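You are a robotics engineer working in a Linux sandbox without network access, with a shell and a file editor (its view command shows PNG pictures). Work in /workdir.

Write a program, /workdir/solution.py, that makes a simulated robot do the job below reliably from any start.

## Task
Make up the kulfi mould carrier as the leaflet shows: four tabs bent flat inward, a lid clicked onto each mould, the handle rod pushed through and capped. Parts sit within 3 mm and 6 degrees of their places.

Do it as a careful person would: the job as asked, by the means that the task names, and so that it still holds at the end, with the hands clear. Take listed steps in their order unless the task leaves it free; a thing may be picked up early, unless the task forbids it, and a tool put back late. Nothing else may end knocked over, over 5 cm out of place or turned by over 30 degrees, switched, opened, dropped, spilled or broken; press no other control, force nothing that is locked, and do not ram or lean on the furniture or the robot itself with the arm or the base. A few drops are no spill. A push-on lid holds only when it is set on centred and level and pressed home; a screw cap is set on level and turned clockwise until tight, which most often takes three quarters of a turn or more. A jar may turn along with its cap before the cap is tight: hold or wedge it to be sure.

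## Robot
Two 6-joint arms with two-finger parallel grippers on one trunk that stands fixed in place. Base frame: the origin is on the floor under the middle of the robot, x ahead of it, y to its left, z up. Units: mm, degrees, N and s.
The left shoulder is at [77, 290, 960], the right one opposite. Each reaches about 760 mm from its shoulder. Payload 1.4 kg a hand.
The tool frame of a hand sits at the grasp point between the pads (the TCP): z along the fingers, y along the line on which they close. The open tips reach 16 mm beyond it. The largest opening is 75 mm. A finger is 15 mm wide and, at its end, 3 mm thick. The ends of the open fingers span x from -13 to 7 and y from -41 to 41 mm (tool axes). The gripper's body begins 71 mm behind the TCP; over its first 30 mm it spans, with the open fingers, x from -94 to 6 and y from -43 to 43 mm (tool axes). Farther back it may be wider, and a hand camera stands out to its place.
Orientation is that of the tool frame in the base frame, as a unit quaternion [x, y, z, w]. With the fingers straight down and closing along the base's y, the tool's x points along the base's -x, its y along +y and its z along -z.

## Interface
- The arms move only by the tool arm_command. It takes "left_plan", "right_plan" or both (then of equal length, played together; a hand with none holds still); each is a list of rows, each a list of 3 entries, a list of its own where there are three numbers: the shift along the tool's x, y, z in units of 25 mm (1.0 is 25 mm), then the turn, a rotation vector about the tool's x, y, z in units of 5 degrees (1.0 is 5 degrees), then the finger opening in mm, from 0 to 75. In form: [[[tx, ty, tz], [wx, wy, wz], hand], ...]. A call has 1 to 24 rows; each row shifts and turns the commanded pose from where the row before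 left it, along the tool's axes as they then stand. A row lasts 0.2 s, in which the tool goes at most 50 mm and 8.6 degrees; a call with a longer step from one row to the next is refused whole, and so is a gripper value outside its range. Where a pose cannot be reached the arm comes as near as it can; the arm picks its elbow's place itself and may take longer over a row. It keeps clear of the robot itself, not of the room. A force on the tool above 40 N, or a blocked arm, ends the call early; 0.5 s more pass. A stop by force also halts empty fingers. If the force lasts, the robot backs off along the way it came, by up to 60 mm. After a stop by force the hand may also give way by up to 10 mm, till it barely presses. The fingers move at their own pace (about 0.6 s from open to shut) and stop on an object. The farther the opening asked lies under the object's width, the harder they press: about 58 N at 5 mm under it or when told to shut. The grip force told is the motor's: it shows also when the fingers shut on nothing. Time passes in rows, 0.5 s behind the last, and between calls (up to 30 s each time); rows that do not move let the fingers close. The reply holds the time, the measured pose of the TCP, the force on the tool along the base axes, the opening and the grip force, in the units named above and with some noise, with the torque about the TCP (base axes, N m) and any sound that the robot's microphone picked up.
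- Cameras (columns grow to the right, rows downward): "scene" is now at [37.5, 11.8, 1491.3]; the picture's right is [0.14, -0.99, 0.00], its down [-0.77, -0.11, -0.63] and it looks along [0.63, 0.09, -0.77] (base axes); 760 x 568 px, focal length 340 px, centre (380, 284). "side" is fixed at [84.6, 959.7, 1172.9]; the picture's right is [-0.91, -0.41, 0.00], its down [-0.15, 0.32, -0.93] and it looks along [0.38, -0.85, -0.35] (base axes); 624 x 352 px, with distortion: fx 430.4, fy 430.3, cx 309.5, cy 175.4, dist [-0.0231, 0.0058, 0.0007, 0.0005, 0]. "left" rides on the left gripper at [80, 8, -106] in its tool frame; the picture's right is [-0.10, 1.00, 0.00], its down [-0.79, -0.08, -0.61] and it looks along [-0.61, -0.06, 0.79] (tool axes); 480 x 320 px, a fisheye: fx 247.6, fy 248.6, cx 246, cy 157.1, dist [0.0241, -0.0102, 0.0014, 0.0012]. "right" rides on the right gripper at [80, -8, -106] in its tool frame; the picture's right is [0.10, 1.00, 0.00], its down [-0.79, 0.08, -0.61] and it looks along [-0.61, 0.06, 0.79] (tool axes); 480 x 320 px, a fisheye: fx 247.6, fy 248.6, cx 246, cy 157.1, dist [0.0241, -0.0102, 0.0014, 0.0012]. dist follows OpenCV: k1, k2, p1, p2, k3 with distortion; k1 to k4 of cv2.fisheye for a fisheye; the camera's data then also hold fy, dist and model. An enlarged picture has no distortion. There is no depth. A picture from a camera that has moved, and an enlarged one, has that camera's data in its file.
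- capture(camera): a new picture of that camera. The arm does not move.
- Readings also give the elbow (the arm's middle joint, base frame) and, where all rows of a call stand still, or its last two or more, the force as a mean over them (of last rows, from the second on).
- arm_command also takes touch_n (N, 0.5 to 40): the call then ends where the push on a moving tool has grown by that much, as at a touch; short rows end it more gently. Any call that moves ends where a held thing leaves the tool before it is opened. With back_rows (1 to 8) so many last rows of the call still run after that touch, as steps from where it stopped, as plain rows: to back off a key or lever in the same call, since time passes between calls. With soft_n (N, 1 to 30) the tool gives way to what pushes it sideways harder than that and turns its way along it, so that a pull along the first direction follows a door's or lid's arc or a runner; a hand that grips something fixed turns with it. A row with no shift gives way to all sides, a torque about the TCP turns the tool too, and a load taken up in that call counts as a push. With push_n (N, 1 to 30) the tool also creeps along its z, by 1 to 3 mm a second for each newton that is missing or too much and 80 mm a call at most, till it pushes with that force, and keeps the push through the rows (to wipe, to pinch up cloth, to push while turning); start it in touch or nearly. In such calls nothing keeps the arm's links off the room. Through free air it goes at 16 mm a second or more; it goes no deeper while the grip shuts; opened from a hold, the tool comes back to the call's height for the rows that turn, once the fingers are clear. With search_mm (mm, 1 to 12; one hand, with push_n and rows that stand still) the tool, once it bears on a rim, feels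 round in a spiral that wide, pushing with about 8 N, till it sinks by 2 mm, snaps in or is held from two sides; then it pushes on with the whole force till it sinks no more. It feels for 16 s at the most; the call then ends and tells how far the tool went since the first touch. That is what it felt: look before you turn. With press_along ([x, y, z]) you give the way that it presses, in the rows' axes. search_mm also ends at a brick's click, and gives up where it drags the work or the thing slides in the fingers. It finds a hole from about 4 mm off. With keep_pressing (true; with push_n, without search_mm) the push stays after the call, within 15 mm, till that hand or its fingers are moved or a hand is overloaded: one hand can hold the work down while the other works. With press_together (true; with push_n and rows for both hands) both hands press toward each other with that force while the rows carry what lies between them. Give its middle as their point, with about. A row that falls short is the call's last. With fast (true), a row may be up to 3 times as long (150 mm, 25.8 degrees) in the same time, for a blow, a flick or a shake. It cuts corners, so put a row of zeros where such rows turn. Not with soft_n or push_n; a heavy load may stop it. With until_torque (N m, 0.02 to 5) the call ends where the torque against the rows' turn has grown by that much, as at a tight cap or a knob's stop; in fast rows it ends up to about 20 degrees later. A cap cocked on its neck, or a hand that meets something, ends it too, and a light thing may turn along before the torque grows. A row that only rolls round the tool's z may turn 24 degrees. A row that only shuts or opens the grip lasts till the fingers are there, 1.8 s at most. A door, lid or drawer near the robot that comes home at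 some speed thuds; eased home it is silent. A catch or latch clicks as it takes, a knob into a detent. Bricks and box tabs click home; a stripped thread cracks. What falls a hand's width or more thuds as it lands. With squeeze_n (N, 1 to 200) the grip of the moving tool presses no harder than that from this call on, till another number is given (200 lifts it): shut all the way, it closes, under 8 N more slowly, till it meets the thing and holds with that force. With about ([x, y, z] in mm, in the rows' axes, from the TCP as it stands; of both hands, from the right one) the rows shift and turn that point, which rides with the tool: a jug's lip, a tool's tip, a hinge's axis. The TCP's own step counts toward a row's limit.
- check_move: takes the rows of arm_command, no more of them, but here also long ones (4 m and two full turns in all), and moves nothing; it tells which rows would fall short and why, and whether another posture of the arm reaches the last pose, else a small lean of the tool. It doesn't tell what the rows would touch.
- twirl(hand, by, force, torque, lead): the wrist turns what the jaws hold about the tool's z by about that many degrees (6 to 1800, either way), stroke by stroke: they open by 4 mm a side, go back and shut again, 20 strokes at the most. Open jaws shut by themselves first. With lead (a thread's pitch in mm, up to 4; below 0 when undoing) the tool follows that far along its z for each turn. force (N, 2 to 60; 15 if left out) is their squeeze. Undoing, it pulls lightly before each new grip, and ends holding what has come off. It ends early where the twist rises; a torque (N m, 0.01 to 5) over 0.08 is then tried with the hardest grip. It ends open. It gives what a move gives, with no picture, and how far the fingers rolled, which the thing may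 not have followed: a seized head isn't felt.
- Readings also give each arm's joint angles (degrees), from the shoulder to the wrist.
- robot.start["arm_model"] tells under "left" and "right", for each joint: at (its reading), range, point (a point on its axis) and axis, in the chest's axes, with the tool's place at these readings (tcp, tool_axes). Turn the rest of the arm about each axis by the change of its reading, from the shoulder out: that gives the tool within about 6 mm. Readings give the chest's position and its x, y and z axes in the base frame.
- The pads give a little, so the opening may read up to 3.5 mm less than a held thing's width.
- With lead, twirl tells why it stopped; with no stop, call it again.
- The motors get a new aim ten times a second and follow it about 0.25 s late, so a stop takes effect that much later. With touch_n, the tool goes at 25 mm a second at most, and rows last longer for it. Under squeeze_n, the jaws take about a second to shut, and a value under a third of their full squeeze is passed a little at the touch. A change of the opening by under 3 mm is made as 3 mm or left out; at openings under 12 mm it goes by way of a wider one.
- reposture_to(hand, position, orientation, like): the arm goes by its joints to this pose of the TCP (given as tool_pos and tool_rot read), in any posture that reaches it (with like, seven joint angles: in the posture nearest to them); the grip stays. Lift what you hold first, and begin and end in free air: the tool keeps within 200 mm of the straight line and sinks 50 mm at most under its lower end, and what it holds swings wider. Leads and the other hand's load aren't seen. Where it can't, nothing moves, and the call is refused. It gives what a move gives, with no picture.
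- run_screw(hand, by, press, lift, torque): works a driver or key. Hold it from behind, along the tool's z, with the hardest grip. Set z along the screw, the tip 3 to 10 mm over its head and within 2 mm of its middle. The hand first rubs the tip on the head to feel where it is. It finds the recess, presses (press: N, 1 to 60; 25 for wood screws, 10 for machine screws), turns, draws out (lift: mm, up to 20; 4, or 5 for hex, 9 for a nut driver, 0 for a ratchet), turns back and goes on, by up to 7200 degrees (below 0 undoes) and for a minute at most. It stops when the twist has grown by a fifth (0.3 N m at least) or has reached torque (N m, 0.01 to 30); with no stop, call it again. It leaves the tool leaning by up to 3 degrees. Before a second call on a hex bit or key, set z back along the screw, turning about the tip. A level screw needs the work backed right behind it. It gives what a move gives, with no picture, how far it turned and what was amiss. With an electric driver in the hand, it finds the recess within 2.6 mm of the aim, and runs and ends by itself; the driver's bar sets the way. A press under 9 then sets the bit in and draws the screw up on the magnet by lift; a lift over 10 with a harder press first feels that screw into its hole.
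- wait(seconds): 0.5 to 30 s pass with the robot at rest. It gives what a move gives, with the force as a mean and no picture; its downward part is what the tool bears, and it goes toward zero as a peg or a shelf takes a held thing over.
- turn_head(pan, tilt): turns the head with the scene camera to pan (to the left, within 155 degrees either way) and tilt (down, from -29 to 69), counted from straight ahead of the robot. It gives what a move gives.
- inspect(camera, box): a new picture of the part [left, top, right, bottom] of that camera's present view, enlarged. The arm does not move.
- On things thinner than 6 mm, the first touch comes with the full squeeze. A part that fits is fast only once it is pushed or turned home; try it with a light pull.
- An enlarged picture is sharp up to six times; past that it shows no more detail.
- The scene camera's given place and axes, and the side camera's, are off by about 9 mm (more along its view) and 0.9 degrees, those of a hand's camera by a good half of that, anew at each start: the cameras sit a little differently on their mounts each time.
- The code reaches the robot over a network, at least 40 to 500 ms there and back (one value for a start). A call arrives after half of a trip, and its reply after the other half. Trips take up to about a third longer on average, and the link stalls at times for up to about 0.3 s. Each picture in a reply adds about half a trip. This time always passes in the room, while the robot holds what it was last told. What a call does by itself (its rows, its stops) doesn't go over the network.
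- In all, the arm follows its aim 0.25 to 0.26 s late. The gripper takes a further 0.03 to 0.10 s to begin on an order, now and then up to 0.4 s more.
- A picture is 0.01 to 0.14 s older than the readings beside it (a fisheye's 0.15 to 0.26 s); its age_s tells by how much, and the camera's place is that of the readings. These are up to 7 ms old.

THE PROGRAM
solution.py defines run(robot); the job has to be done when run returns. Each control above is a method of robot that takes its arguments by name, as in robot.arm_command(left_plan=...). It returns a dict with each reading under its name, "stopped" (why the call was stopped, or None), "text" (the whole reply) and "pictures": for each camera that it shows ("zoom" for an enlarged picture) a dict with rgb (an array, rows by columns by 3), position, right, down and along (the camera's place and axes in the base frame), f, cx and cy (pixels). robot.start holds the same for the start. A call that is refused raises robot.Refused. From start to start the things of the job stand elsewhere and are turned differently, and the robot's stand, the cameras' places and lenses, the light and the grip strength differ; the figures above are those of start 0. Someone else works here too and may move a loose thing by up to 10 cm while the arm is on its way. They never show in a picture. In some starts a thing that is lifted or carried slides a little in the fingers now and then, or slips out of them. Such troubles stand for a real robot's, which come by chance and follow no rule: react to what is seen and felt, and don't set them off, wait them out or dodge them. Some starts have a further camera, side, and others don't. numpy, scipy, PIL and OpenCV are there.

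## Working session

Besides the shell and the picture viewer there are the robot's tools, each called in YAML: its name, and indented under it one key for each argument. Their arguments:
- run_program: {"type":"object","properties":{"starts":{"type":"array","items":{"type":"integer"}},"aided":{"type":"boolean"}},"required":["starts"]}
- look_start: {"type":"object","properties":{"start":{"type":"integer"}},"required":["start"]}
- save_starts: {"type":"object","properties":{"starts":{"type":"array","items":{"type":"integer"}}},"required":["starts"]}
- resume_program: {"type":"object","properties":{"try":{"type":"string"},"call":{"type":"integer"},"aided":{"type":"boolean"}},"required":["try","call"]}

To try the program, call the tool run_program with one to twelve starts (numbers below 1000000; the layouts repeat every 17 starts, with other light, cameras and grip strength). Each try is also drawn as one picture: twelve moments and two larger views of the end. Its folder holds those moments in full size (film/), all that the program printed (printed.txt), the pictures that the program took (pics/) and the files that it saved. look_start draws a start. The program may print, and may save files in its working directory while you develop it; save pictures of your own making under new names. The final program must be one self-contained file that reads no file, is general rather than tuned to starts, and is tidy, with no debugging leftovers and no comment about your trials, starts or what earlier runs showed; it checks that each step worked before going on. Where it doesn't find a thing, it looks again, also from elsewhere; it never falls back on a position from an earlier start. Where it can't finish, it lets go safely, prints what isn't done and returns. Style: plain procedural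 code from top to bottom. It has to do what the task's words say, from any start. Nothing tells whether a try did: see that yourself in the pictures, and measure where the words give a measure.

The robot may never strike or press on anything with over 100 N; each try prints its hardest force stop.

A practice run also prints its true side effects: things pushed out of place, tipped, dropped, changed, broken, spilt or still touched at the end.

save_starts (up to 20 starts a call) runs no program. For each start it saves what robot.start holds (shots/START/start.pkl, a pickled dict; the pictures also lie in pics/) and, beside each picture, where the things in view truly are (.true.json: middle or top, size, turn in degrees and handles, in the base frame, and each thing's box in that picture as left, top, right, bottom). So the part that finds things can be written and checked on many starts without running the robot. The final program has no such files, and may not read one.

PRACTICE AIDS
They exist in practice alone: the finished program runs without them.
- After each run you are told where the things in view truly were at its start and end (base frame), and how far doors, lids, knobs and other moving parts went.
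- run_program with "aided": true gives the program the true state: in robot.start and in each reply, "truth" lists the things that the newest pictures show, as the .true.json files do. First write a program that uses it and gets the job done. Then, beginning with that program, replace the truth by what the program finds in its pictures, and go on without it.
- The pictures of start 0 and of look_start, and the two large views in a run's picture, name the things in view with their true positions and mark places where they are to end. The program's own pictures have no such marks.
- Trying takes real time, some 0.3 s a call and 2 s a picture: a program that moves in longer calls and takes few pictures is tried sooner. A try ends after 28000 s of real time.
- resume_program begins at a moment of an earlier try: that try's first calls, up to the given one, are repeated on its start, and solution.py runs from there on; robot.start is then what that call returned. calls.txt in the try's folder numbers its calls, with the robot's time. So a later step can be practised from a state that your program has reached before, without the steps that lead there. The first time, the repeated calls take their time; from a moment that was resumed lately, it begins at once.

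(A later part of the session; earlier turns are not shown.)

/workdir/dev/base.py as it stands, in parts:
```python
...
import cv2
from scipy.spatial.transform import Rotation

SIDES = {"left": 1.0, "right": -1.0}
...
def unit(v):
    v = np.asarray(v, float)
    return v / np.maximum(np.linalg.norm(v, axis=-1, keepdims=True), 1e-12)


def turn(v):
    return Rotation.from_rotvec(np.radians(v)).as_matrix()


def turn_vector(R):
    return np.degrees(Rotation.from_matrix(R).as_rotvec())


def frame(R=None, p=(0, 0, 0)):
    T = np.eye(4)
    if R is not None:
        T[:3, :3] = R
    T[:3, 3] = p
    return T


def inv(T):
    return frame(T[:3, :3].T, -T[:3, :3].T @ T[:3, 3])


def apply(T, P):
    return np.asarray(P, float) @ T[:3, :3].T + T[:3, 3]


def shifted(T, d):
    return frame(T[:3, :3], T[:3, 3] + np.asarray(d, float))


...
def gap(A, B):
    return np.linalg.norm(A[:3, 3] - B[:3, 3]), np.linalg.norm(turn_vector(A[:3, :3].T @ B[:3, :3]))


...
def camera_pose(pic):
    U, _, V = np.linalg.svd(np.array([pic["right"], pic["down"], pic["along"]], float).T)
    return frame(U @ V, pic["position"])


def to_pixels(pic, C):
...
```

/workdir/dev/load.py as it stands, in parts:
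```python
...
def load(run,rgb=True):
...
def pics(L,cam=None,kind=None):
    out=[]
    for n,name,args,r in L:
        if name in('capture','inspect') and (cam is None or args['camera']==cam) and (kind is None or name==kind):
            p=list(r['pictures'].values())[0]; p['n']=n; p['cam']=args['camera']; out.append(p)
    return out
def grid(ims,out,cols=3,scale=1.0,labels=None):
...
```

View /workdir/dev/a.png

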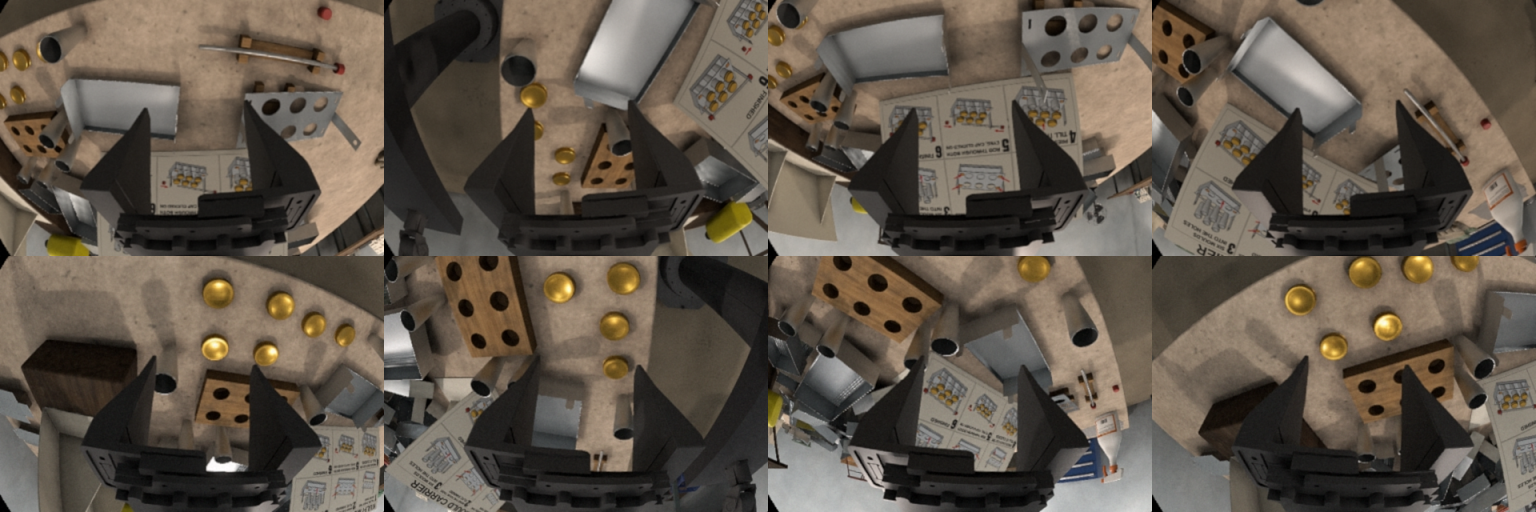

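View /workdir/dev/b.png

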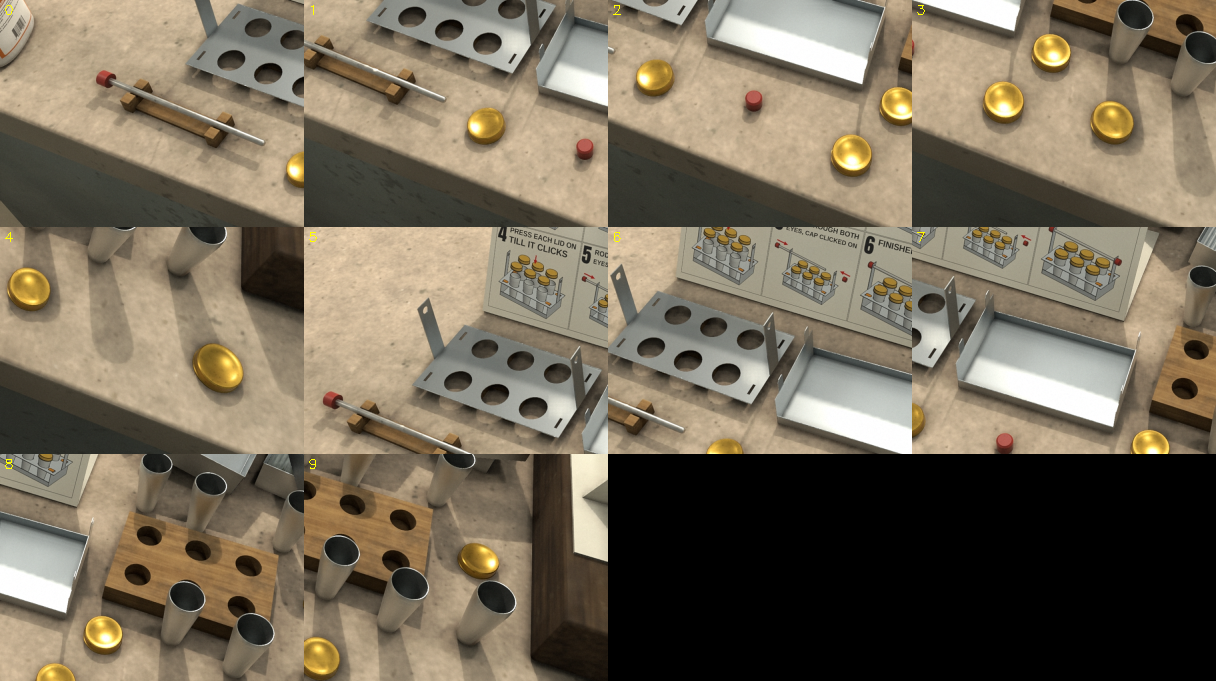

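```bash
cd /workdir && cat > dev/v1.py <<'E'
import sys; sys.path.insert(0,'/workdir/dev')
from load import *
import cv2
L=load('003_start8')
Z=[p['rgb'] for p in pics(L,'scene','inspect')]
def crop(k,u,v,r): 
    im=np.pad(Z[k],((r,r),(r,r),(0,0)));return cv2.resize(im[v:v+2*r,u:u+2*r],(380,380),interpolation=cv2.INTER_CUBIC)
grid([crop(2,365,252,45),crop(0,265,198,45),crop(0,640,350,45),crop(3,500,305,80),crop(9,435,265,75),crop(9,465,400,100),crop(8,525,110,100),crop(0,345,245,60)],'/workdir/dev/b.png',4)
E
python dev/v1.py
```

```text
(no output)
```

View /workdir/dev/b.png

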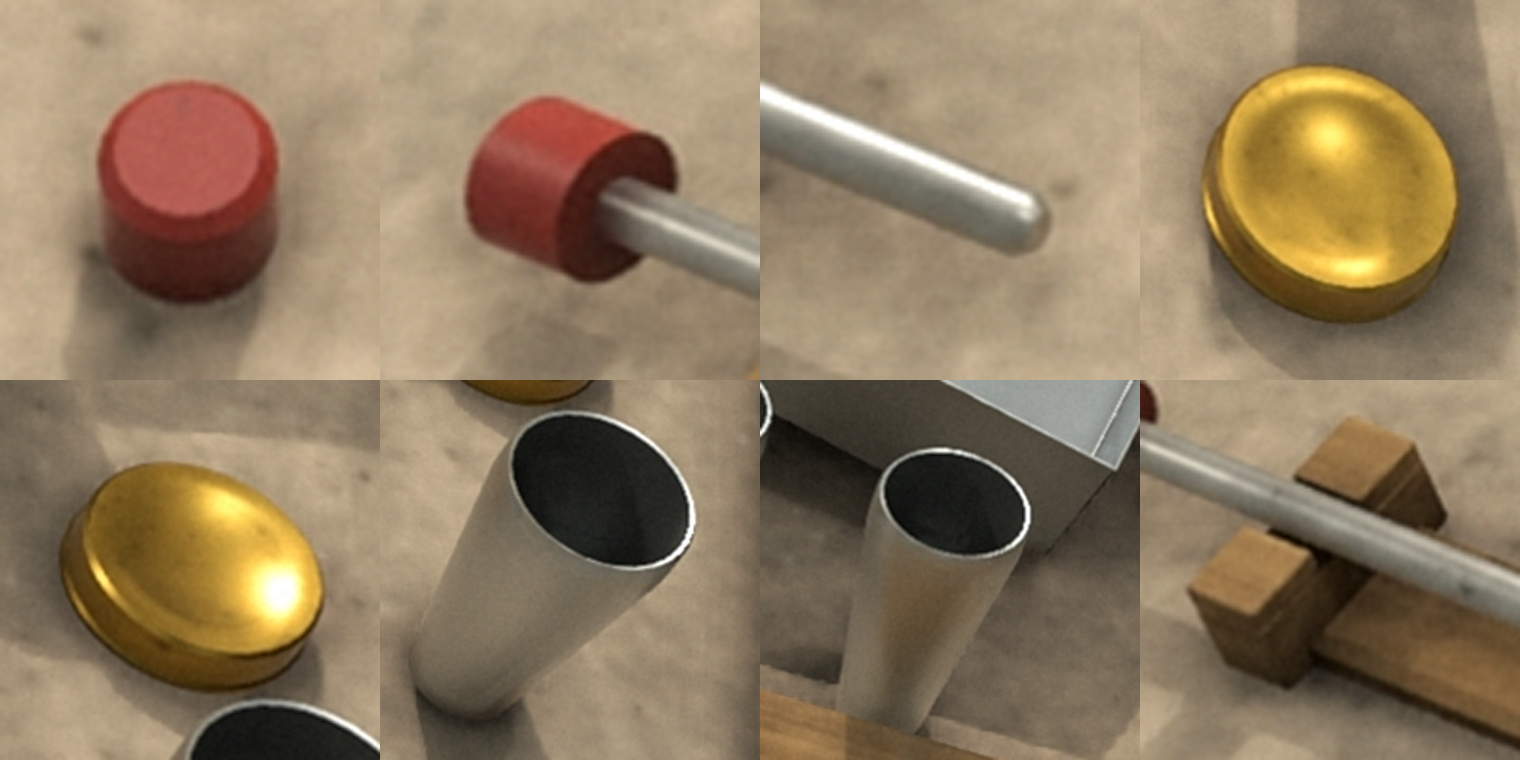

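```bash
cd /workdir && cat dev/t4.py dev/t6.py && python dev/t4.py | tail -30; python - <<'E'
import pickle
s=pickle.load(open('/workdir/shots/3/start.pkl','rb'))
print(s.keys()); print(s['chest position'],s['chest axes'])
print({k:(v if k!='rgb' else 0) for k,v in s['pictures']['left'].items()})
E
```

```text
import sys; sys.path.insert(0,'/workdir/dev')
from load import *
from base import *
from fit0 import delta
from scipy.optimize import least_squares
out=pickle.load(open('/workdir/dev/armerr.pkl','rb'))
AX=[(0,0,-1),(0,1,0),(0,1,0),(0,1,0),(-1,0,0),(0,0,-1)]
def grav(q):
    F=link_frames('left',q)
    ms=[(1,(0,0,132),1.5),(2,(-50,0,120),1.0),(3,(0,0,50),0.45),(4,(0,0,20),0.4),(5,(0,0,70),0.8)]
    t=np.zeros(6)
    for j in range(6):
        a=F[j][:3,:3]@np.array(AX[j],float)
        for k,c,m in ms:
            if k>=j: t[j]+=a@np.cross((apply(F[k],c)-F[j][:3,3])/1000,[0,0,-9.81*m])
    return t
for run,V in out.items():
  V=[v for v in V if v[5]>140 and not(run.endswith('8') and v[0]==34)]
  Q=[joints_for('left',v[2]) for v in V]; G=[grav(q) for q in Q]
  for use in (0,1):
    def f(x,raw=False):
        R=[]
        for v,q,g in zip(V,Q,G):
            mount=inv(v[2])@v[3]
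            C=link_frames('left',q+x[:6]+use*x[12:18]*g)[-1]@mount@delta(x[6:12])
            tip=inv(mount)[:3,3]
            R.append(np.r_[apply(C,tip)-apply(v[4],tip),turn_vector(C[:3,:3]@v[4][:3,:3].T)])
        R=np.array(R)
        if raw: return R
        return np.r_[(R/[.7,.7,.4,.12,.12,.12]).ravel(),x[:6]/2,x[6:9]/4,x[9:12]/0.5,x[12:18]/[1,.2,.2,1,1,1]]
    x=least_squares(f,np.zeros(18)).x
    R=f(x,True)
    print(run,use,'off',x[:6],'mount',x[6:12],'comp',x[12:18]*use,'rms',R.std(0),'max',abs(R).max(0))
import sys; sys.path.insert(0,'/workdir/dev')
from load import *
from fit0 import *
from scipy.optimize import least_squares
ZS=[16,8,-2,-14,-30,-48]
def fingers(x,w):
    xs,ts,ys,xo=x[:6],x[6:12],x[12:18],x[18:24];M=[]
    for s in(-1,1):
        h=w/2
        inner=[(xo[0],s*(h+ys[0]),16)]+[(a,s*(h+y),z) for a,y,z in zip(xs,ys,ZS)]
        outer=[(xo[0],s*(h+ys[0]),16)]+[(a,s*(h+t),z) for a,t,z in zip(xo,ts,ZS)]
        for k,(a,b) in enumerate(zip(inner,inner[1:])): M.append(np.c_[seg(a,b,6),np.full(6,w>=40 and k<5)])
        for k,(a,b) in enumerate(zip(outer,outer[1:])): M.append(np.c_[seg(a,b,6 if k else 2,0.08 if k else .35),np.ones(6 if k else 2)])
    return np.vstack(M)
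x0=np.array([-7,-15,-24,-36,-52,-70,2.3,3.2,4.2,7.5,13,20.,0,0,0,0,0,0]+[6.5]*6)
MO={'left':frame(turn([-28.47,-31.36,91.79]),[79.65,7.8,-106.65]),'right':frame(turn([-30.54,-27.75,81.1]),[79.65,-7.8,-106.65])}
G=[]
for run in ('003_start17','003_start0','003_start8'):
    L=load(run);V=[]
    for p in pics(L,'left','capture')[-4:-1]+pics(L,'left','inspect')[:3]:
        r=[x[3] for x in L if x[0]<p['n'] and 'left_tool_pos' in x[3]][-1]
        p['cam']=None;V.append((p,r['left_width']))
    G.append([MO['left'],V,'left'])
for s in range(1,17):
    d=pickle.load(open(f'/workdir/shots/{s}/start.pkl','rb'))
    G.append([MO['left'],[(d['pictures']['left'],75)],'left'])
for g in G:
    p,w=g[1][0];M=fingers(x0,w);M=M[M[:,6]>0]
    uv,n=proj(p,g[0],M);d,_=shift_search(p,uv,n,18)
    g[0]=g[0]@delta(np.r_[-d*130/247,0,0,0,0])
x=x0.copy()
for reach in (10,10,6,6,4,3,2,2):
    obs=[]
    for C,V,_ in G:
        for p,w in V:
            M=fingers(x,w);uv,n=proj(p,C,M);off,wt=edges(p,uv,n,reach);obs.append((uv,n,off,wt**3*M[:,6]))
    def f(y):
        R=[];k=0;MM={}
        for i,(C,V,side) in enumerate(G):
            Ci=C@delta(y[24+6*i:30+6*i])
            for p,w in V:
                uv,n,off,wt=obs[k];k+=1
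                if w not in MM: MM[w]=fingers(x+y[:24],w)
                r=wt*(((to_pixels(p,apply(inv(Ci),MM[w][:,:3]))-uv)*n).sum(1)-off)/(reach/4)
                R.append(np.sign(r)*np.sqrt(np.log1p(r*r)))
            E=inv(MO[side])@Ci;R.append(np.r_[E[:3,3]/3.3,turn_vector(E[:3,:3])/0.3]*2)
        sg=np.full(24,5. if reach<7 else .5);sg[12]=0.3;sg[18]=0.3
        return np.concatenate(R+[(x+y[:24]-x0)/sg])
    y=least_squares(f,np.zeros(24+6*len(G)),max_nfev=5).x
    x=x+y[:24]
    for i,g in enumerate(G): g[0]=g[0]@delta(y[24+6*i:30+6*i])
print(x.reshape(4,6))
E=np.array([np.r_[(inv(MO['left'])@g[0])[:3,3],turn_vector((inv(MO['left'])@g[0])[:3,:3])] for g in G]);print(E[:3],E.mean(0),E.std(0))
grid([draw(p,G[i][0],(lambda M:M[M[:,6]>0])(fingers(x,w)),col=(255,0,0))[180:] for i,k in ((0,3),(1,4),(2,5)) for p,w in [G[i][1][k]]],'/workdir/dev/a.png',3)
003_start17 0 off [-0.29 -0.56  1.74 -1.78 -0.32  2.48] mount [-0.14 -1.18 -9.83 -0.58  0.4   0.14] comp [0. 0. 0. 0. 0. 0.] rms [0.61 0.75 1.02 0.2  0.15 0.12] max [1.33 1.51 3.02 0.53 0.38 0.24]
003_start17 1 off [-0.29 -1.51  2.17 -1.53 -0.34  2.49] mount [-0.13 -2.17 -8.18 -0.54  0.42  0.16] comp [ 0.    0.07 -0.11  0.47  0.47  0.  ] rms [0.6  0.77 0.96 0.2  0.13 0.12] max [1.44 1.48 2.97 0.49 0.34 0.24]
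003_start0 0 off [-0.39 -0.45  1.86 -2.12 -0.4   2.82] mount [-1.26  4.15 -4.06 -0.44  0.39  0.14] comp [0. 0. 0. 0. 0. 0.] rms [0.62 0.66 0.75 0.18 0.12 0.13] max [1.21 1.28 1.49 0.39 0.37 0.23]
003_start0 1 off [-0.39 -1.07  2.43 -2.28 -0.39  2.82] mount [-1.31  4.52 -4.15 -0.4   0.38  0.13] comp [ 0.    0.05 -0.07 -0.06  0.14  0.  ] rms [0.63 0.65 0.71 0.18 0.12 0.13] max [1.15 1.14 1.46 0.4  0.35 0.23]
003_start8 0 off [ 0.47  0.15  0.94 -0.92  0.49 -2.48] mount [-2.99  2.49 -3.29 -0.32  0.28  0.51] comp [0. 0. 0. 0. 0. 0.] rms [1.16 0.97 0.59 0.3  0.23 0.16] max [1.95 2.09 1.24 0.58 0.86 0.37]
003_start8 1 off [ 0.48 -0.15 -0.2  -0.54  0.47 -2.48] mount [-2.93  1.3  -1.36 -0.31  0.3   0.53] comp [-0.    0.01  0.16  0.19  0.79  0.  ] rms [1.04 0.96 0.56 0.3  0.23 0.16] max [1.76 2.03 1.23 0.6  0.82 0.37]
dict_keys(['stopped', 'text', 'time', 'left_tool_pos', 'left_tool_rot', 'left_force', 'left_ft_torque', 'left_width', 'left_finger_force', 'left_joint angles', 'left_elbow', 'right_tool_pos', 'right_tool_rot', 'right_force', 'right_ft_torque', 'right_width', 'right_finger_force', 'right_joint angles', 'right_elbow', 'chest position', 'chest axes', 'head pan, tilt', 'pictures', 'arm_model'])
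[0.1, 0.0, 960.0] [[1.0, -0.0004, 0.0], [0.0004, 1.0, 0.0], [0.0, 0.0, 1.0]]
{'position': array([ 230.8,  252.9, 1086. ]), 'right': array([ 0.0971,  0.9953, -0.0046]), 'down': array([ 0.7868, -0.074 ,  0.6126]), 'along': array([ 0.6094, -0.0631, -0.7904]), 'f': 247.6, 'cx': 246.0, 'cy': 157.1, 'fy': 248.6, 'dist': array([ 0.0241, -0.0102,  0.0014,  0.0012]), 'model': 'fisheye', 'age_s': 0.238, 'rgb': 0}
```

```bash
cd /workdir && cp dev/base.py dev/base_old.py && python - <<'E'
s=open('/workdir/dev/base.py').read()
s=s.replace('''def turn(v):
    return Rotation.from_rotvec(np.radians(v)).as_matrix()
''','''def turn(v):
    return cv2.Rodrigues(np.radians(np.array(v, float)))[0]
''').replace('''from scipy.spatial.transform import Rotation
''','''from scipy.spatial import ConvexHull
from scipy.spatial.transform import Rotation
''').replace('''def shifted(T, d):''','''def moved(T, x):
    """T shifted by x[:3] and turned about its own origin by x[3:], both along the outer axes."""
    return frame(turn(x[3:6]) @ T[:3, :3], T[:3, 3] + x[:3])


def difference(A, B):
    return np.r_[A[:3, 3] - B[:3, 3], turn_vector(A[:3, :3] @ B[:3, :3].T)]


def shifted(T, d):''')
open('/workdir/dev/base.py','w').write(s)
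E
cat > dev/shape.py <<'E'


# ---------------------------------------------------------------- the parts: outlines to look for, solids to avoid

TABLE = 760.0
HOLES = [(x, y) for x in (-58.0, 0.0, 58.0) for y in (-33.0, 33.0)]
TABS = [(x, y) for x in (-100.0, 100.0) for y in (-42.0, 42.0)]
EAR, EYE, WALL, TAB_TOP = 110.7, 84.0, 50.0, 72.0
MOULD_HEIGHT, LID_HEIGHT, CAP_HEIGHT, SHAFT = 87.0, 12.0, 16.0, 238.0
PLAIN, GOLD, RED, DARK = np.array([[0, 0, 0], [0.4, 0.4, -0.8], [0.8, -0.6, -0.2], [-0.33, -0.33, -0.33]])
PROFILES = {"lid": [(23, 0), (23, 10.5), (21.5, 12)], "cap": [(10, 0), (10, 14), (8, 16)],
            "mould": [(13, 0), (20, 75), (20, 87)], "head": [(8, -16), (10, -14), (10, 0)],
            "shaft": [(4, 0), (4, 235.5), (2, 238)]}


def line(a, b, count, tone=PLAIN):
    a, b = np.array(a, float), np.array(b, float)
    t = (np.arange(count) + 0.8) / (count + 0.6)
    return np.hstack([a + np.outer(t, b - a), np.tile(np.r_[unit(b - a), tone], (count, 1))])


def ring(centre, radius, count, tone=PLAIN, u=(1, 0, 0), v=(0, 1, 0)):
    a = np.arange(count) * 2 * np.pi / count
    out, along = np.outer(np.cos(a), u) + np.outer(np.sin(a), v), np.outer(-np.sin(a), u) + np.outer(np.cos(a), v)
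    return np.hstack([np.array(centre) + radius * out, along, np.tile(tone, (count, 1))])


def silhouette(profile, eye, count, tone):
    """Outline of a convex turned part as seen from eye."""
    P = np.array(profile, float)
    normals = np.vstack([[0, -1], unit(np.diff(P, axis=0)[:, ::-1] * [1, -1]), [0, 1]])
    parts = []
    for (r, z), below, above in zip(P, normals, normals[1:]):
        M = ring((0, 0, z), r, count, tone)
        view = np.c_[M[:, :2] @ eye[:2] / r - r, np.full(count, eye[2] - z)]
        parts.append(M[(view @ below) * (view @ above) < 0])
    for a, b, n in zip(P, P[1:], normals[1:]):
        c = (a[0] - n[1] * (eye[2] - a[1]) / n[0]) / max(np.hypot(eye[0], eye[1]), 1e-6)
        if abs(c) < 1 and b[1] - a[1] > 5:
            for angle in np.arctan2(eye[1], eye[0]) + np.arccos(c) * np.array([-1, 1]):
                w = np.array([np.cos(angle), np.sin(angle)])
                parts.append(line([*a[0] * w, a[1]], [*b[0] * w, b[1]], int(2 + (b[1] - a[1]) / 7), tone))
    return np.vstack(parts)


def plate_outline():
    M = [ring((x, y, 0), 18.5, 20) for x, y in HOLES]
    for x, y in TABS:
        for e in (-1, 1):
            M += [line((x + 1.9 * e, y - 7, 0), (x + 1.9 * e, y + 7, 0), 3), line((x - 1, y + 8.3 * e, 0), (x + 1, y + 8.3 * e, 0), 1)]
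    for s in (-1, 1):
        x = s * EAR
        M += [line((-111, 62.5 * s, 0), (111, 62.5 * s, 0), 26), line((x, -9, 95), (x, 9, 95), 4),
              ring((x, 0, EYE), 4.5, 10, PLAIN, (0, 1, 0), (0, 0, 1))]
        for t in (-1, 1):
            M += [line((111 * s, 15 * t, 0), (111 * s, 62.5 * t, 0), 7), line((x, 12.5 * t, 0), (x, 12.5 * t, 92), 12)]
    return np.vstack(M)


def pan_outline():
    M = []
    for s in (-1, 1):
        x = 100 * s
        M += [line((-100, 60 * s, 15), (100, 60 * s, 15), 26), line((-100, 60.5 * s, 0.3), (100, 60.5 * s, 0.3), 12),
              line((x, -60, 0.3), (x, 60, 0.3), 8), line((x, -34, WALL), (x, 34, WALL), 10)]
        for t in (-1, 1):
            M += [line((x, 50 * t, WALL), (x, 60 * t, WALL), 2), line((x, 60 * t, 15), (x, 60 * t, WALL), 5)]
    return np.vstack(M)


def tab_outline():
    M = [line((0, -3, 22), (0, 3, 22), 2)]
    for e in (-1, 1):
        M += [line((0, 7 * e, 3), (0, 7 * e, 18), 4), line((0, 7 * e, 18), (0, 3 * e, 22), 1)]
    return np.vstack(M)


def block_outline():
    M = [ring((x, y, 28), 15.5, 16, DARK) for x in (-60, 0, 60) for y in (-35, 35)]
    for s in (-1, 1):
        M += [line((-95, 62 * s, 28), (95, 62 * s, 28), 20), line((95 * s, -62, 28), (95 * s, 62, 28), 14)]
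    return np.vstack(M)


def carried(T, M):
    return np.hstack([apply(T, M[:, :3]), M[:, 3:6] @ T[:3, :3].T, M[:, 6:]])


OUTLINES = {"plate": plate_outline(), "block": block_outline(), "tab": tab_outline()}
OUTLINES["pan"] = np.vstack([pan_outline()] + [carried(frame(None, (x, y, WALL)), tab_outline()) for x, y in TABS])


def outline(kind, eye):
    """Edge samples (point, tangent, colour inside) of a part in its own frame."""
    if kind == "lid":
        return silhouette(PROFILES["lid"], eye, 48, GOLD)
    if kind == "cap":
        return silhouette(PROFILES["cap"], eye, 32, RED)
    if kind == "rod":
        return np.vstack([silhouette(PROFILES["head"], eye, 32, RED), silhouette(PROFILES["shaft"], eye, 12, PLAIN)])
    if kind == "mould":
        return ring((0, 0, MOULD_HEIGHT), 19.0, 40, DARK)
    return OUTLINES.get(kind, np.zeros((0, 9)))


def convex(corners):
    corners = np.array(corners, float)
    centre = (corners.min(0) + corners.max(0)) / 2
    return {"faces": np.unique(ConvexHull(corners).equations.round(5), axis=0), "centre": centre,
            "radius": np.linalg.norm(corners - centre, axis=1).max(), "corners": corners}


def box(xs, ys, zs):
    return convex([(x, y, z) for x in xs for y in ys for z in zs])


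def drum(profile):
    return convex(np.vstack([ring((0, 0, z), r, 12)[:, :3] for r, z in profile]))


SOLIDS = {"lid": [drum([(23, 0), (23, 12)])], "cap": [drum([(10, 0), (10, 16)])], "mould": [drum(PROFILES["mould"])],
          "rod": [drum([(10, -16), (10, 0)]), drum([(4, 0), (4, SHAFT)])],
          "plate": [box((-111, 111), (-62.5, 62.5), (-1, 0))] + [box((x - 0.5, x + 0.5), (-12.5, 12.5), (0, 95)) for x in (-EAR, EAR)],
          "pan": [box((x - 0.5, x + 0.5), (-60, 60), (0, WALL)) for x in (-100, 100)]
          + [box((-100, 100), (y - 0.5, y + 0.5), (0, 15)) for y in (-60, 60)]
          + [box((x - 0.5, x + 0.5), (y - 7, y + 7), (WALL, TAB_TOP)) for x, y in TABS],
          "block": [box((-95, 95), (-62, 62), (0, 28))]}
E
cat > dev/see.py <<'E'


# ---------------------------------------------------------------- fitting outlines to pictures

def make_view(pic):
    view = dict(pic)
    view["log"] = cv2.GaussianBlur(np.log(np.asarray(pic["rgb"], np.float32)[..., :3] + 25), (0, 0), 0.7)
    return view


def in_picture(view, uv, border=3):
    h, w = view["log"].shape[:2]
    return (uv[..., 0] > border) & (uv[..., 0] < w - 1 - border) & (uv[..., 1] > border) & (uv[..., 1] < h - 1 - border)


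def sample(image, uv):
    uv = np.asarray(uv, np.float32)
    return cv2.remap(image, uv[..., 0], uv[..., 1], cv2.INTER_LINEAR, borderMode=cv2.BORDER_REPLICATE)


def hidden(P, eye, blocker, grow):
    """Which points lie behind the solids of blocker, grown by grow."""
    back = inv(blocker["pose"])
    P, eye = apply(back, P), apply(back, eye)
    length = np.linalg.norm(eye - P, axis=1)
    out = np.zeros(len(P), bool)
    for piece in blocker.get("solids") or SOLIDS[blocker["kind"]]:
        F = piece["faces"]
        a, b = P @ F[:, :3].T + F[:, 3] - grow, F[:, :3] @ eye + F[:, 3] - grow
        t = a / np.where(abs(a - b) < 1e-9, 1e-9, a - b)
        enter, leave = np.where(a > 0, t, 0).max(1), np.where(b > 0, t, 1).min(1)
        out |= ~((a > 0) & (b > 0)).any(1) & (enter < leave) & (leave * length > 4)
    return out


def visible_outline(thing, eye, blockers):
    M = carried(thing["pose"], outline(thing["kind"], apply(inv(thing["pose"]), eye)))
    keep = np.ones(len(M), bool)
    for b in blockers:
        if b is not thing or b["kind"] in ("plate", "pan"):
            keep &= ~hidden(M[:, :3], eye, b, b.get("blur", 1.0) if b is not thing else -0.3)
    return M[keep]


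def project(view, camera, M, middle):
    """Pixels of edge samples, their outward normals and the pixels' motion along these for a shift of the samples."""
    C = apply(inv(camera), M[:, :3])
    uv = to_pixels(view, C)
    slope = np.stack([to_pixels(view, C + 0.1 * axis) - uv for axis in camera[:3, :3]], -1) / 0.1
    along = unit(np.einsum("nij,nj->ni", slope, M[:, 3:6]))
    n = np.c_[along[:, 1], -along[:, 0]]
    if middle is not None:
        n *= np.where(((uv - to_pixels(view, apply(inv(camera), middle))) * n).sum(1) < 0, -1, 1)[:, None]
    elif len(n):
        n *= -1
    return uv, n, np.einsum("ni,nij->nj", n, slope), in_picture(view, uv) & (C[:, 2] > 15)


def middle_of(thing):
    z = {"lid": 6, "cap": 8, "rod": -8, "mould": MOULD_HEIGHT}.get(thing["kind"])
    return None if z is None else apply(thing["pose"], (0, 0, z))


def find_edges(view, uv, n, tone, reach):
    """Offset along n to the likeliest edge within reach pixels, and its strength between 0 and 1."""
    s = np.arange(-np.ceil(reach.max()) - 1.5, np.ceil(reach.max()) + 1.6, 0.5)
    across = np.c_[n[:, 1], -n[:, 0]]
    strip = sum(sample(view["log"], (uv + k * across)[:, None] + s[:, None] * n[:, None]) for k in (-1.2, 0, 1.2)) / 3
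    g, s = strip[:, :-2] - strip[:, 2:], s[1:-1]
    grey = g.mean(2)
    g = np.where(tone.any(1)[:, None], np.maximum((g * tone[:, None]).sum(2), 0),
                 np.sqrt(grey ** 2 + 6 * ((g - grey[..., None]) ** 2).sum(2)))
    c, x = g[:, 1:-1], s[1:-1] / reach[:, None]
    score = ((c >= g[:, :-2]) & (c > g[:, 2:]) & (abs(x) <= 1)) * c / (c + 0.1) * np.exp(-x * x)
    i, k = np.arange(len(g)), score.argmax(1) + 1
    a, b, d = g[i, k - 1], g[i, k], g[i, k + 1]
    found = (score.max(1) > 0) & (b > 0.015)
    return found * (s[k] + 0.25 * (a - d) / np.minimum(a - 2 * b + d, -1e-6)), found * b / (b + 0.04)


def adjust(views, camera, camera_spread, loose, blockers, reaches):
    """Fits the camera and the things of loose, a list of (thing, spreads along its own axes), to edges in the views.

    Moves the things, notes how well each matches, and returns the camera with the information gained on it."""
    size = 6 + 6 * len(loose)
    prior = np.diag(np.r_[np.zeros(6), np.ravel([1 / np.square(s) for _, s in loose])])
    prior[:6, :6] = np.linalg.inv(camera_spread)
    first, starts, x = camera, [t["pose"] for t, _ in loose], np.zeros(size)
    for reach in reaches:
        blocks = []
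        for k, (thing, _) in enumerate(loose):
            M = visible_outline(thing, camera[:3, 3], blockers)
            good, seen, R = 0, 0, starts[k][:3, :3]
            for view in views:
                uv, n, g, ok = project(view, camera, M, middle_of(thing))
                if ok.sum() < 4:
                    continue
                P, g = M[ok, :3], g[ok]
                scale = view["f"] / np.linalg.norm(P - camera[:3, 3], axis=1)
                span = np.clip(reach * scale, 1.8, 25)
                off, weight = find_edges(view, uv[ok], n[ok], M[ok, 6:], span)
                J = np.hstack([-g, -np.radians(np.cross(P - camera[:3, 3], g)), g @ R,
                               np.radians(np.cross(P - thing["pose"][:3, 3], g)) @ R])
                blocks.append((np.r_[0:6, 6 + 6 * k:12 + 6 * k], J, off, weight, span / 3.5))
                good, seen = good + ((weight > 0.35) & (abs(off) < np.maximum(0.9, 0.7 * scale))).sum(), seen + ok.sum()
            thing["match"], thing["seen"] = good / max(seen, 1), seen / max(len(M), 1) and seen
        step, H = np.zeros(size), prior
        for sweep in range(4):
            H, b = prior.copy(), -prior @ x
            for columns, J, off, weight, soft in blocks:
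                w = weight / (1 + ((J @ step[columns] - off) / soft / (1 if sweep else 2.5)) ** 2) / np.maximum(soft, 0.8) ** 2
                H[np.ix_(columns, columns)] += J.T @ (w[:, None] * J)
                b[columns] += J.T @ (w * off)
            step = np.linalg.solve(H, b)
        x += step
        camera = moved(first, x[:6])
        for k, (thing, _) in enumerate(loose):
            thing["pose"] = starts[k] @ moved(np.eye(4), x[6 + 6 * k:12 + 6 * k])
    return camera, np.linalg.inv(np.linalg.inv(H)[:6, :6]) - prior[:6, :6]


def edge_field(view, tone, blur):
    """Edge directions as two planes: plain gradients for a colour, doubled angles for edges of any kind."""
    key = (tuple(tone), round(blur, 1))
    if key not in view:
        image = cv2.GaussianBlur(view["log"], (0, 0), 0.8)
        gx, gy = cv2.Sobel(image, -1, 1, 0) / 8, cv2.Sobel(image, -1, 0, 1) / 8
        if tone.any():
            field = -np.dstack([gx @ tone, gy @ tone])
            field /= np.linalg.norm(field, axis=2, keepdims=True) + 0.06
        else:
            gx, gy = [3 * g - 2 * g.mean(2, keepdims=True) for g in (gx, gy)]
            field = np.dstack([(gx * gx - gy * gy).mean(2), 2 * (gx * gy).mean(2)])
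            field /= np.linalg.norm(field, axis=2, keepdims=True) + 0.001
        view[key] = cv2.GaussianBlur(field.astype(np.float32), (0, 0), blur)
    return view[key]


def scan(view, camera, thing, shifts, step):
    """Edge support for the thing at each of the shifts of its pose."""
    probe = dict(thing, pose=shifted(thing["pose"], shifts.mean(0)))
    M = visible_outline(probe, camera[:3, 3], [probe])
    M = M[::max(1, len(M) // 70)]
    n = project(view, camera, M, middle_of(probe))[1]
    R = camera[:3, :3]
    C = ((shifts - shifts.mean(0)) @ R)[:, None].astype(np.float32) + apply(inv(camera), M[:, :3]).astype(np.float32)
    uv = to_pixels(view, C)
    blur = max(0.8, 0.55 * step * view["f"] / np.linalg.norm(probe["pose"][:3, 3] - camera[:3, 3]))
    total = 0
    for tone in np.unique(M[:, 6:], axis=0):
        some = (M[:, 6:] == tone).all(1)
        a, b = n[some].T
        want = np.c_[a, b] if tone.any() else np.c_[a * a - b * b, 2 * a * b]
        support = (sample(edge_field(view, tone, blur), uv[:, some]) * want.astype(np.float32)).sum(2)
        total = total + (support * in_picture(view, uv[:, some])).sum(1)
    return total / len(M)


def candidates(views, camera, kind, poses, area, step, count, apart):
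    """The best supported poses of a kind: each of poses shifted over area, ((x0, x1), (y0, y1))."""
    grid = np.array([(x, y, 0) for x in np.arange(*area[0], step) for y in np.arange(*area[1], step)], float)
    found = []
    for view in views:
        inside = grid[in_picture(view, to_pixels(view, apply(inv(camera), grid + poses[0][:3, 3])), 0)]
        for shifts in np.array_split(inside, len(inside) // 8000 + 1) if len(inside) else []:
            for pose in poses:
                score = scan(view, camera, {"kind": kind, "pose": pose}, shifts, step)
                for _ in range(count if len(poses) < 4 else 1):
                    k = score.argmax()
                    found.append((score[k], shifted(pose, shifts[k])))
                    score[np.linalg.norm(shifts - shifts[k], axis=1) < apart] = -1
    best = []
    for score, pose in sorted(found, key=lambda f: -f[0]):
        if len(best) < count and all(gap(pose, b["pose"])[0] > apart or gap(pose, b["pose"])[1] > 5 for b in best):
            best.append({"kind": kind, "pose": pose, "support": score})
    return best
E
cat > dev/lib.py <<'E'
import sys; sys.path.insert(0,'/workdir/dev')
import os,time
from load import *
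for _m in ('base','shape','see','survey','arm','plan','steps'):
    _f=f'/workdir/dev/{_m}.py'
    if os.path.exists(_f): exec(compile(open(_f).read(),_f,'exec'))
def draw(view,camera,things,blockers=None,up=1,col=(255,0,255)):
    img=cv2.resize(view['rgb'],None,fx=up,fy=up,interpolation=cv2.INTER_CUBIC)
    for t in things:
        M=visible_outline(t,camera[:3,3],things if blockers is None else blockers)
        if not len(M): continue
        uv,n,g,ok=project(view,camera,M,None)
        for u,v in (uv[ok]+0.5)*up-0.5:
            img[int(round(v)),int(round(u))]=col
    return img
RUNS={k:f'005_start{k}' for k in (1,2,3,4,5,6,9,10,13,14,15,16)}
def truth(L):
    N={'carrier pan':'pan','hole plate':'plate','kulfi mould':'mould','handle rod':'rod','mould lid':'lid','rod cap':'cap'}
    best=max((x[3]['truth'] for x in L if x[3].get('truth')),key=len)
    return [dict(t,kind=N[t['name']]) for t in best if t['name'] in N]
E
cat > dev/t7.py <<'E'
from lib import *
for k in (1,2,3,6,10):
    L=load(RUNS[k]);V=[make_view(p) for p in pics(L,'scene','inspect')];C=camera_pose(V[0]);T=truth(L)
    def near(c):
        d=[(np.linalg.norm(c['pose'][:2,3]-t['centre'][:2]),t) for t in T if t['kind']==c['kind']]
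        return min(x[0] for x in d) if d else -1
    for kind,poses,area,step,count,apart in [('lid',[frame(None,(0,0,760))],((300,760),(-480,720)),3,8,30),('mould',[frame(None,(0,0,760))],((300,760),(-480,720)),3,8,30),('cap',[frame(None,(0,0,760))],((300,760),(-480,720)),2.5,3,20),
        ('pan',[frame(turn([0,0,a]),(0,0,760)) for a in range(0,180,5)],((380,660),(-100,400)),5,4,15),
        ('plate',[frame(turn([0,0,a])@turn([0,t,0]),(0,0,z)) for a in range(0,180,5) for t,z in((0,777),(6,773),(-6,773))],((400,660),(250,700)),5,4,15)]:
        t0=time.time();c=candidates(V,C,kind,poses,area,step,count,apart)
        print(k,kind,'%.1fs'%(time.time()-t0),[(round(float(x['support']),2),int(near(x))) for x in c])
E
cd dev && python t7.py
```

```text
1 lid 0.8s [(0.49, 3), (0.46, 2), (0.45, 3), (0.44, 3), (0.4, 2), (0.38, 0), (0.26, 527), (0.22, 498)]
1 mould 0.7s [(0.47, 2), (0.35, 107), (0.34, 2), (0.33, 3), (0.32, 35), (0.31, 1), (0.3, 196), (0.29, 2)]
1 cap 0.8s [(0.4, 2), (0.27, 278), (0.21, 267)]
1 pan 3.3s [(0.45, 3), (0.36, 5), (0.25, 289), (0.23, 284)]
1 plate 5.6s [(0.34, 2), (0.27, 2), (0.23, 3), (0.21, 2)]
2 lid 0.7s [(0.51, 17), (0.5, 20), (0.47, 14), (0.47, 10), (0.47, 19), (0.47, 13), (0.22, 307), (0.2, 303)]
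2 mould 0.7s [(0.44, 24), (0.42, 438), (0.42, 22), (0.41, 386), (0.4, 461), (0.39, 27), (0.39, 27), (0.37, 24)]
2 cap 0.8s [(0.43, 10), (0.29, 142), (0.23, 125)]
2 pan 3.4s [(0.31, 14), (0.26, 253), (0.24, 265), (0.22, 54)]
2 plate 5.5s [(0.34, 13), (0.33, 13), (0.24, 6), (0.19, 11)]
3 lid 0.8s [(0.41, 16), (0.4, 13), (0.4, 13), (0.38, 17), (0.37, 17), (0.34, 15), (0.21, 532), (0.19, 377)]
3 mould 0.7s [(0.46, 8), (0.42, 14), (0.38, 12), (0.32, 92), (0.32, 45), (0.29, 5), (0.28, 215), (0.27, 67)]
3 cap 0.8s [(0.45, 25), (0.27, 114), (0.2, 510)]
3 pan 3.1s [(0.34, 14), (0.28, 277), (0.27, 7), (0.26, 272)]
3 plate 5.6s [(0.28, 24), (0.2, 34), (0.17, 38), (0.17, 23)]
6 lid 0.8s [(0.46, 23), (0.46, 21), (0.46, 22), (0.44, 21), (0.44, 22), (0.43, 22), (0.21, 337), (0.2, 325)]
6 mould 0.6s [(0.4, 22), (0.4, 21), (0.34, 22), (0.32, 48), (0.3, 345), (0.29, 24), (0.29, 22), (0.28, 390)]
6 cap 0.7s [(0.43, 23), (0.3, 495), (0.23, 294)]
6 pan 2.8s [(0.45, 23), (0.26, 23), (0.21, 196), (0.18, 286)]
6 plate 4.9s [(0.35, 31), (0.28, 27), (0.26, 31), (0.2, 37)]
10 lid 0.8s [(0.46, 23), (0.44, 27), (0.43, 27), (0.42, 23), (0.42, 22), (0.41, 23), (0.25, 435), (0.22, 405)]
10 mould 0.6s [(0.45, 20), (0.43, 23), (0.36, 67), (0.36, 304), (0.35, 334), (0.34, 282), (0.33, 24), (0.32, 27)]
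10 cap 0.7s [(0.43, 24), (0.28, 256), (0.22, 211)]
10 pan 2.7s [(0.45, 25), (0.35, 30), (0.28, 285), (0.24, 270)]
10 plate 5.0s [(0.42, 24), (0.32, 29), (0.22, 24), (0.19, 29)]
```

```bash
cd /workdir && sed -i 's/good \/ max(seen, 1), seen \/ max(len(M), 1) and seen/good \/ max(seen, 1), seen/' dev/see.py && cat > dev/t8.py <<'E'
from lib import *
from scipy.optimize import least_squares
import pickle
FIX=np.eye(6)*1e-8
out={}
for k in RUNS:
    L=load(RUNS[k]);V=[make_view(p) for p in pics(L,'scene','inspect')];C=camera_pose(V[0]);T=truth(L)
    # true camera from truth: lids + pan seeds
    lids=candidates(V,C,'lid',[frame(None,(0,0,760))],((300,760),(-480,720)),3,5,30)
    tl=np.array([t['centre'] for t in T if t['kind']=='lid'])
    d=np.median([tl[np.linalg.norm(tl[:,:2]-l['pose'][:2,3],axis=1).argmin()][:2]-l['pose'][:2,3] for l in lids],axis=0)
    C=shifted(C,[*d,0])
    W=[]
    for t in T:
        if t['kind'] in('lid','mould','cap'): W.append({'kind':t['kind'],'pose':frame(None,[*t['centre'][:2],t['foot_top_z'][0]])})
        if t['kind']=='pan': W.append({'kind':'pan','pose':frame(turn([0,0,t['yaw']]),[*t['centre'][:2],760])})
    sd={'lid':[.3,.3,.05,.01,.01,.01],'pan':[.3,.3,.05,.01,.01,.3]}
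    C,_=adjust(V,C,np.diag([15,15,15,1.5,1.5,1.5])**2,[(w,sd.get(w['kind'],sd['lid'])) for w in W],W,[12,12,8,8,5,3,2,1.5,1.5])
    print(k,difference(C,camera_pose(V[0])),[round(w['match'],2) for w in W])
    b=candidates(V,C,'block',[frame(turn([0,0,a]),(0,0,760)) for a in range(70,110,5)],((450,700),(-300,100)),5,1,15)[0]
    adjust(V,C,FIX,[(b,[5,5,.1,.01,.01,3])],W,[8,5,3,2,2]);print('   block',b['pose'][:3,3],turn_vector(b['pose'][:3,:3]),b['match'])
    out[k]=(C,W,b)
pickle.dump(out,open('truecam.pkl','wb'))
grid([draw(V[1],C,W+[b],up=2)],'a.png',1)
E
cd dev && python t8.py
```

```text
1 [-3.52 -0.12 -4.29  0.12 -0.27  0.11] [np.float64(0.81), np.float64(0.45), np.float64(0.48), np.float64(0.45), np.float64(0.44), np.float64(0.41), np.float64(0.42), np.float64(0.61), np.float64(0.68), np.float64(0.66), np.float64(0.74), np.float64(0.89), np.float64(0.74), np.float64(1.0)]
   block [534.73 -75.28 760.03] [-0.   -0.   89.99] 0.3821656050955414
2 [ -0.31   7.37 -15.88   0.25   0.19  -0.19] [np.float64(0.8), np.float64(0.45), np.float64(0.4), np.float64(0.34), np.float64(0.38), np.float64(0.36), np.float64(0.39), np.float64(0.4), np.float64(0.73), np.float64(0.65), np.float64(0.58), np.float64(0.57), np.float64(0.56), np.float64(0.62)]
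   block [584.34 -26.26 760.03] [-0.    0.   90.08] 0.43537414965986393
3 [-21.85  -3.7   30.49   0.19   0.58   0.11] [np.float64(0.9), np.float64(0.52), np.float64(0.45), np.float64(0.6), np.float64(0.52), np.float64(0.62), np.float64(0.5), np.float64(0.82), np.float64(0.9), np.float64(0.72), np.float64(0.94), np.float64(0.87), np.float64(0.88), np.float64(0.95)]
   block [584.88 -75.5  760.03] [-0. -0. 90.] 0.4176829268292683
4 [-6.33 -2.89 -4.81  0.74  0.06 -0.2 ] [np.float64(0.89), np.float64(0.55), np.float64(0.61), np.float64(0.48), np.float64(0.67), np.float64(0.6), np.float64(0.5), np.float64(0.8), np.float64(0.86), np.float64(0.7), np.float64(0.86), np.float64(0.79), np.float64(0.63), np.float64(0.95)]
   block [ 584.64 -225.41  760.02] [-0.    0.   90.03] 0.5166666666666667
5 [-6.14  2.14 15.65  0.08  0.04  0.31] [np.float64(0.82), np.float64(0.42), np.float64(0.4), np.float64(0.4), np.float64(0.45), np.float64(0.39), np.float64(0.52), np.float64(0.63), np.float64(0.67), np.float64(0.68), np.float64(0.86), np.float64(0.5), np.float64(0.57), np.float64(1.0)]
   block [585.11 -26.11 760.04] [-0.   -0.   89.99] 0.38109756097560976
6 [-14.26   9.77   7.91   0.26   0.44   0.31] [np.float64(0.84), np.float64(0.39), np.float64(0.4), np.float64(0.35), np.float64(0.41), np.float64(0.45), np.float64(0.42), np.float64(0.69), np.float64(0.73), np.float64(0.5), np.float64(0.65), np.float64(0.65), np.float64(0.67), np.float64(0.69)]
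   block [ 584.92 -125.59  760.02] [-0.    0.   90.03] 0.3694029850746269
9 [ 1.38 -3.51 -3.76  0.91  0.05 -0.29] [np.float64(0.88), np.float64(0.5), np.float64(0.66), np.float64(0.49), np.float64(0.46), np.float64(0.58), np.float64(0.46), np.float64(0.73), np.float64(0.87), np.float64(0.77), np.float64(0.7), np.float64(0.78), np.float64(0.77), np.float64(0.95)]
   block [584.97 -25.31 760.04] [-0.  -0.  90.1] 0.4875
10 [ 2.51 -3.13 -7.    0.48 -1.47 -0.08] [np.float64(0.89), np.float64(0.4), np.float64(0.5), np.float64(0.44), np.float64(0.42), np.float64(0.48), np.float64(0.42), np.float64(0.79), np.float64(0.76), np.float64(0.69), np.float64(0.84), np.float64(0.67), np.float64(0.81), np.float64(0.94)]
   block [585.   -75.63 760.04] [-0.   -0.   89.85] 0.42679127725856697
13 [-4.5   4.82 -1.15  0.18  0.33  0.59] [np.float64(0.87), np.float64(0.61), np.float64(0.41), np.float64(0.45), np.float64(0.5), np.float64(0.45), np.float64(0.38), np.float64(0.76), np.float64(0.54), np.float64(0.66), np.float64(0.45), np.float64(0.27), np.float64(0.74), np.float64(0.72)]
   block [585.06 -75.4  760.02] [-0.   -0.   89.99] 0.3974358974358974
14 [ 3.64  8.84  6.46 -0.81 -0.31 -0.35] [np.float64(0.85), np.float64(0.45), np.float64(0.39), np.float64(0.4), np.float64(0.41), np.float64(0.36), np.float64(0.4), np.float64(0.52), np.float64(0.5), np.float64(0.73), np.float64(0.64), np.float64(0.71), np.float64(0.56), np.float64(0.52)]
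   block [535.12 -75.64 760.04] [-0.   -0.   89.96] 0.3933333333333333
15 [ 4.07  1.02 -5.72 -0.26 -0.1   0.37] [np.float64(0.82), np.float64(0.64), np.float64(0.49), np.float64(0.62), np.float64(0.5), np.float64(0.6), np.float64(0.62), np.float64(0.59), np.float64(0.82), np.float64(0.83), np.float64(0.86), np.float64(0.91), np.float64(0.81), np.float64(0.94)]
   block [583.25 -27.52 760.03] [-0.   -0.   89.68] 0.42452830188679247
16 [ 8.37 11.94 -5.03 -0.92 -0.65 -0.69] [np.float64(0.94), np.float64(0.55), np.float64(0.52), np.float64(0.51), np.float64(0.69), np.float64(0.65), np.float64(0.65), np.float64(0.84), np.float64(0.72), np.float64(0.7), np.float64(0.67), np.float64(0.83), np.float64(0.83), np.float64(0.94)]
   block [ 584.58 -225.66  760.02] [-0.  0. 90.] 0.42857142857142855
```

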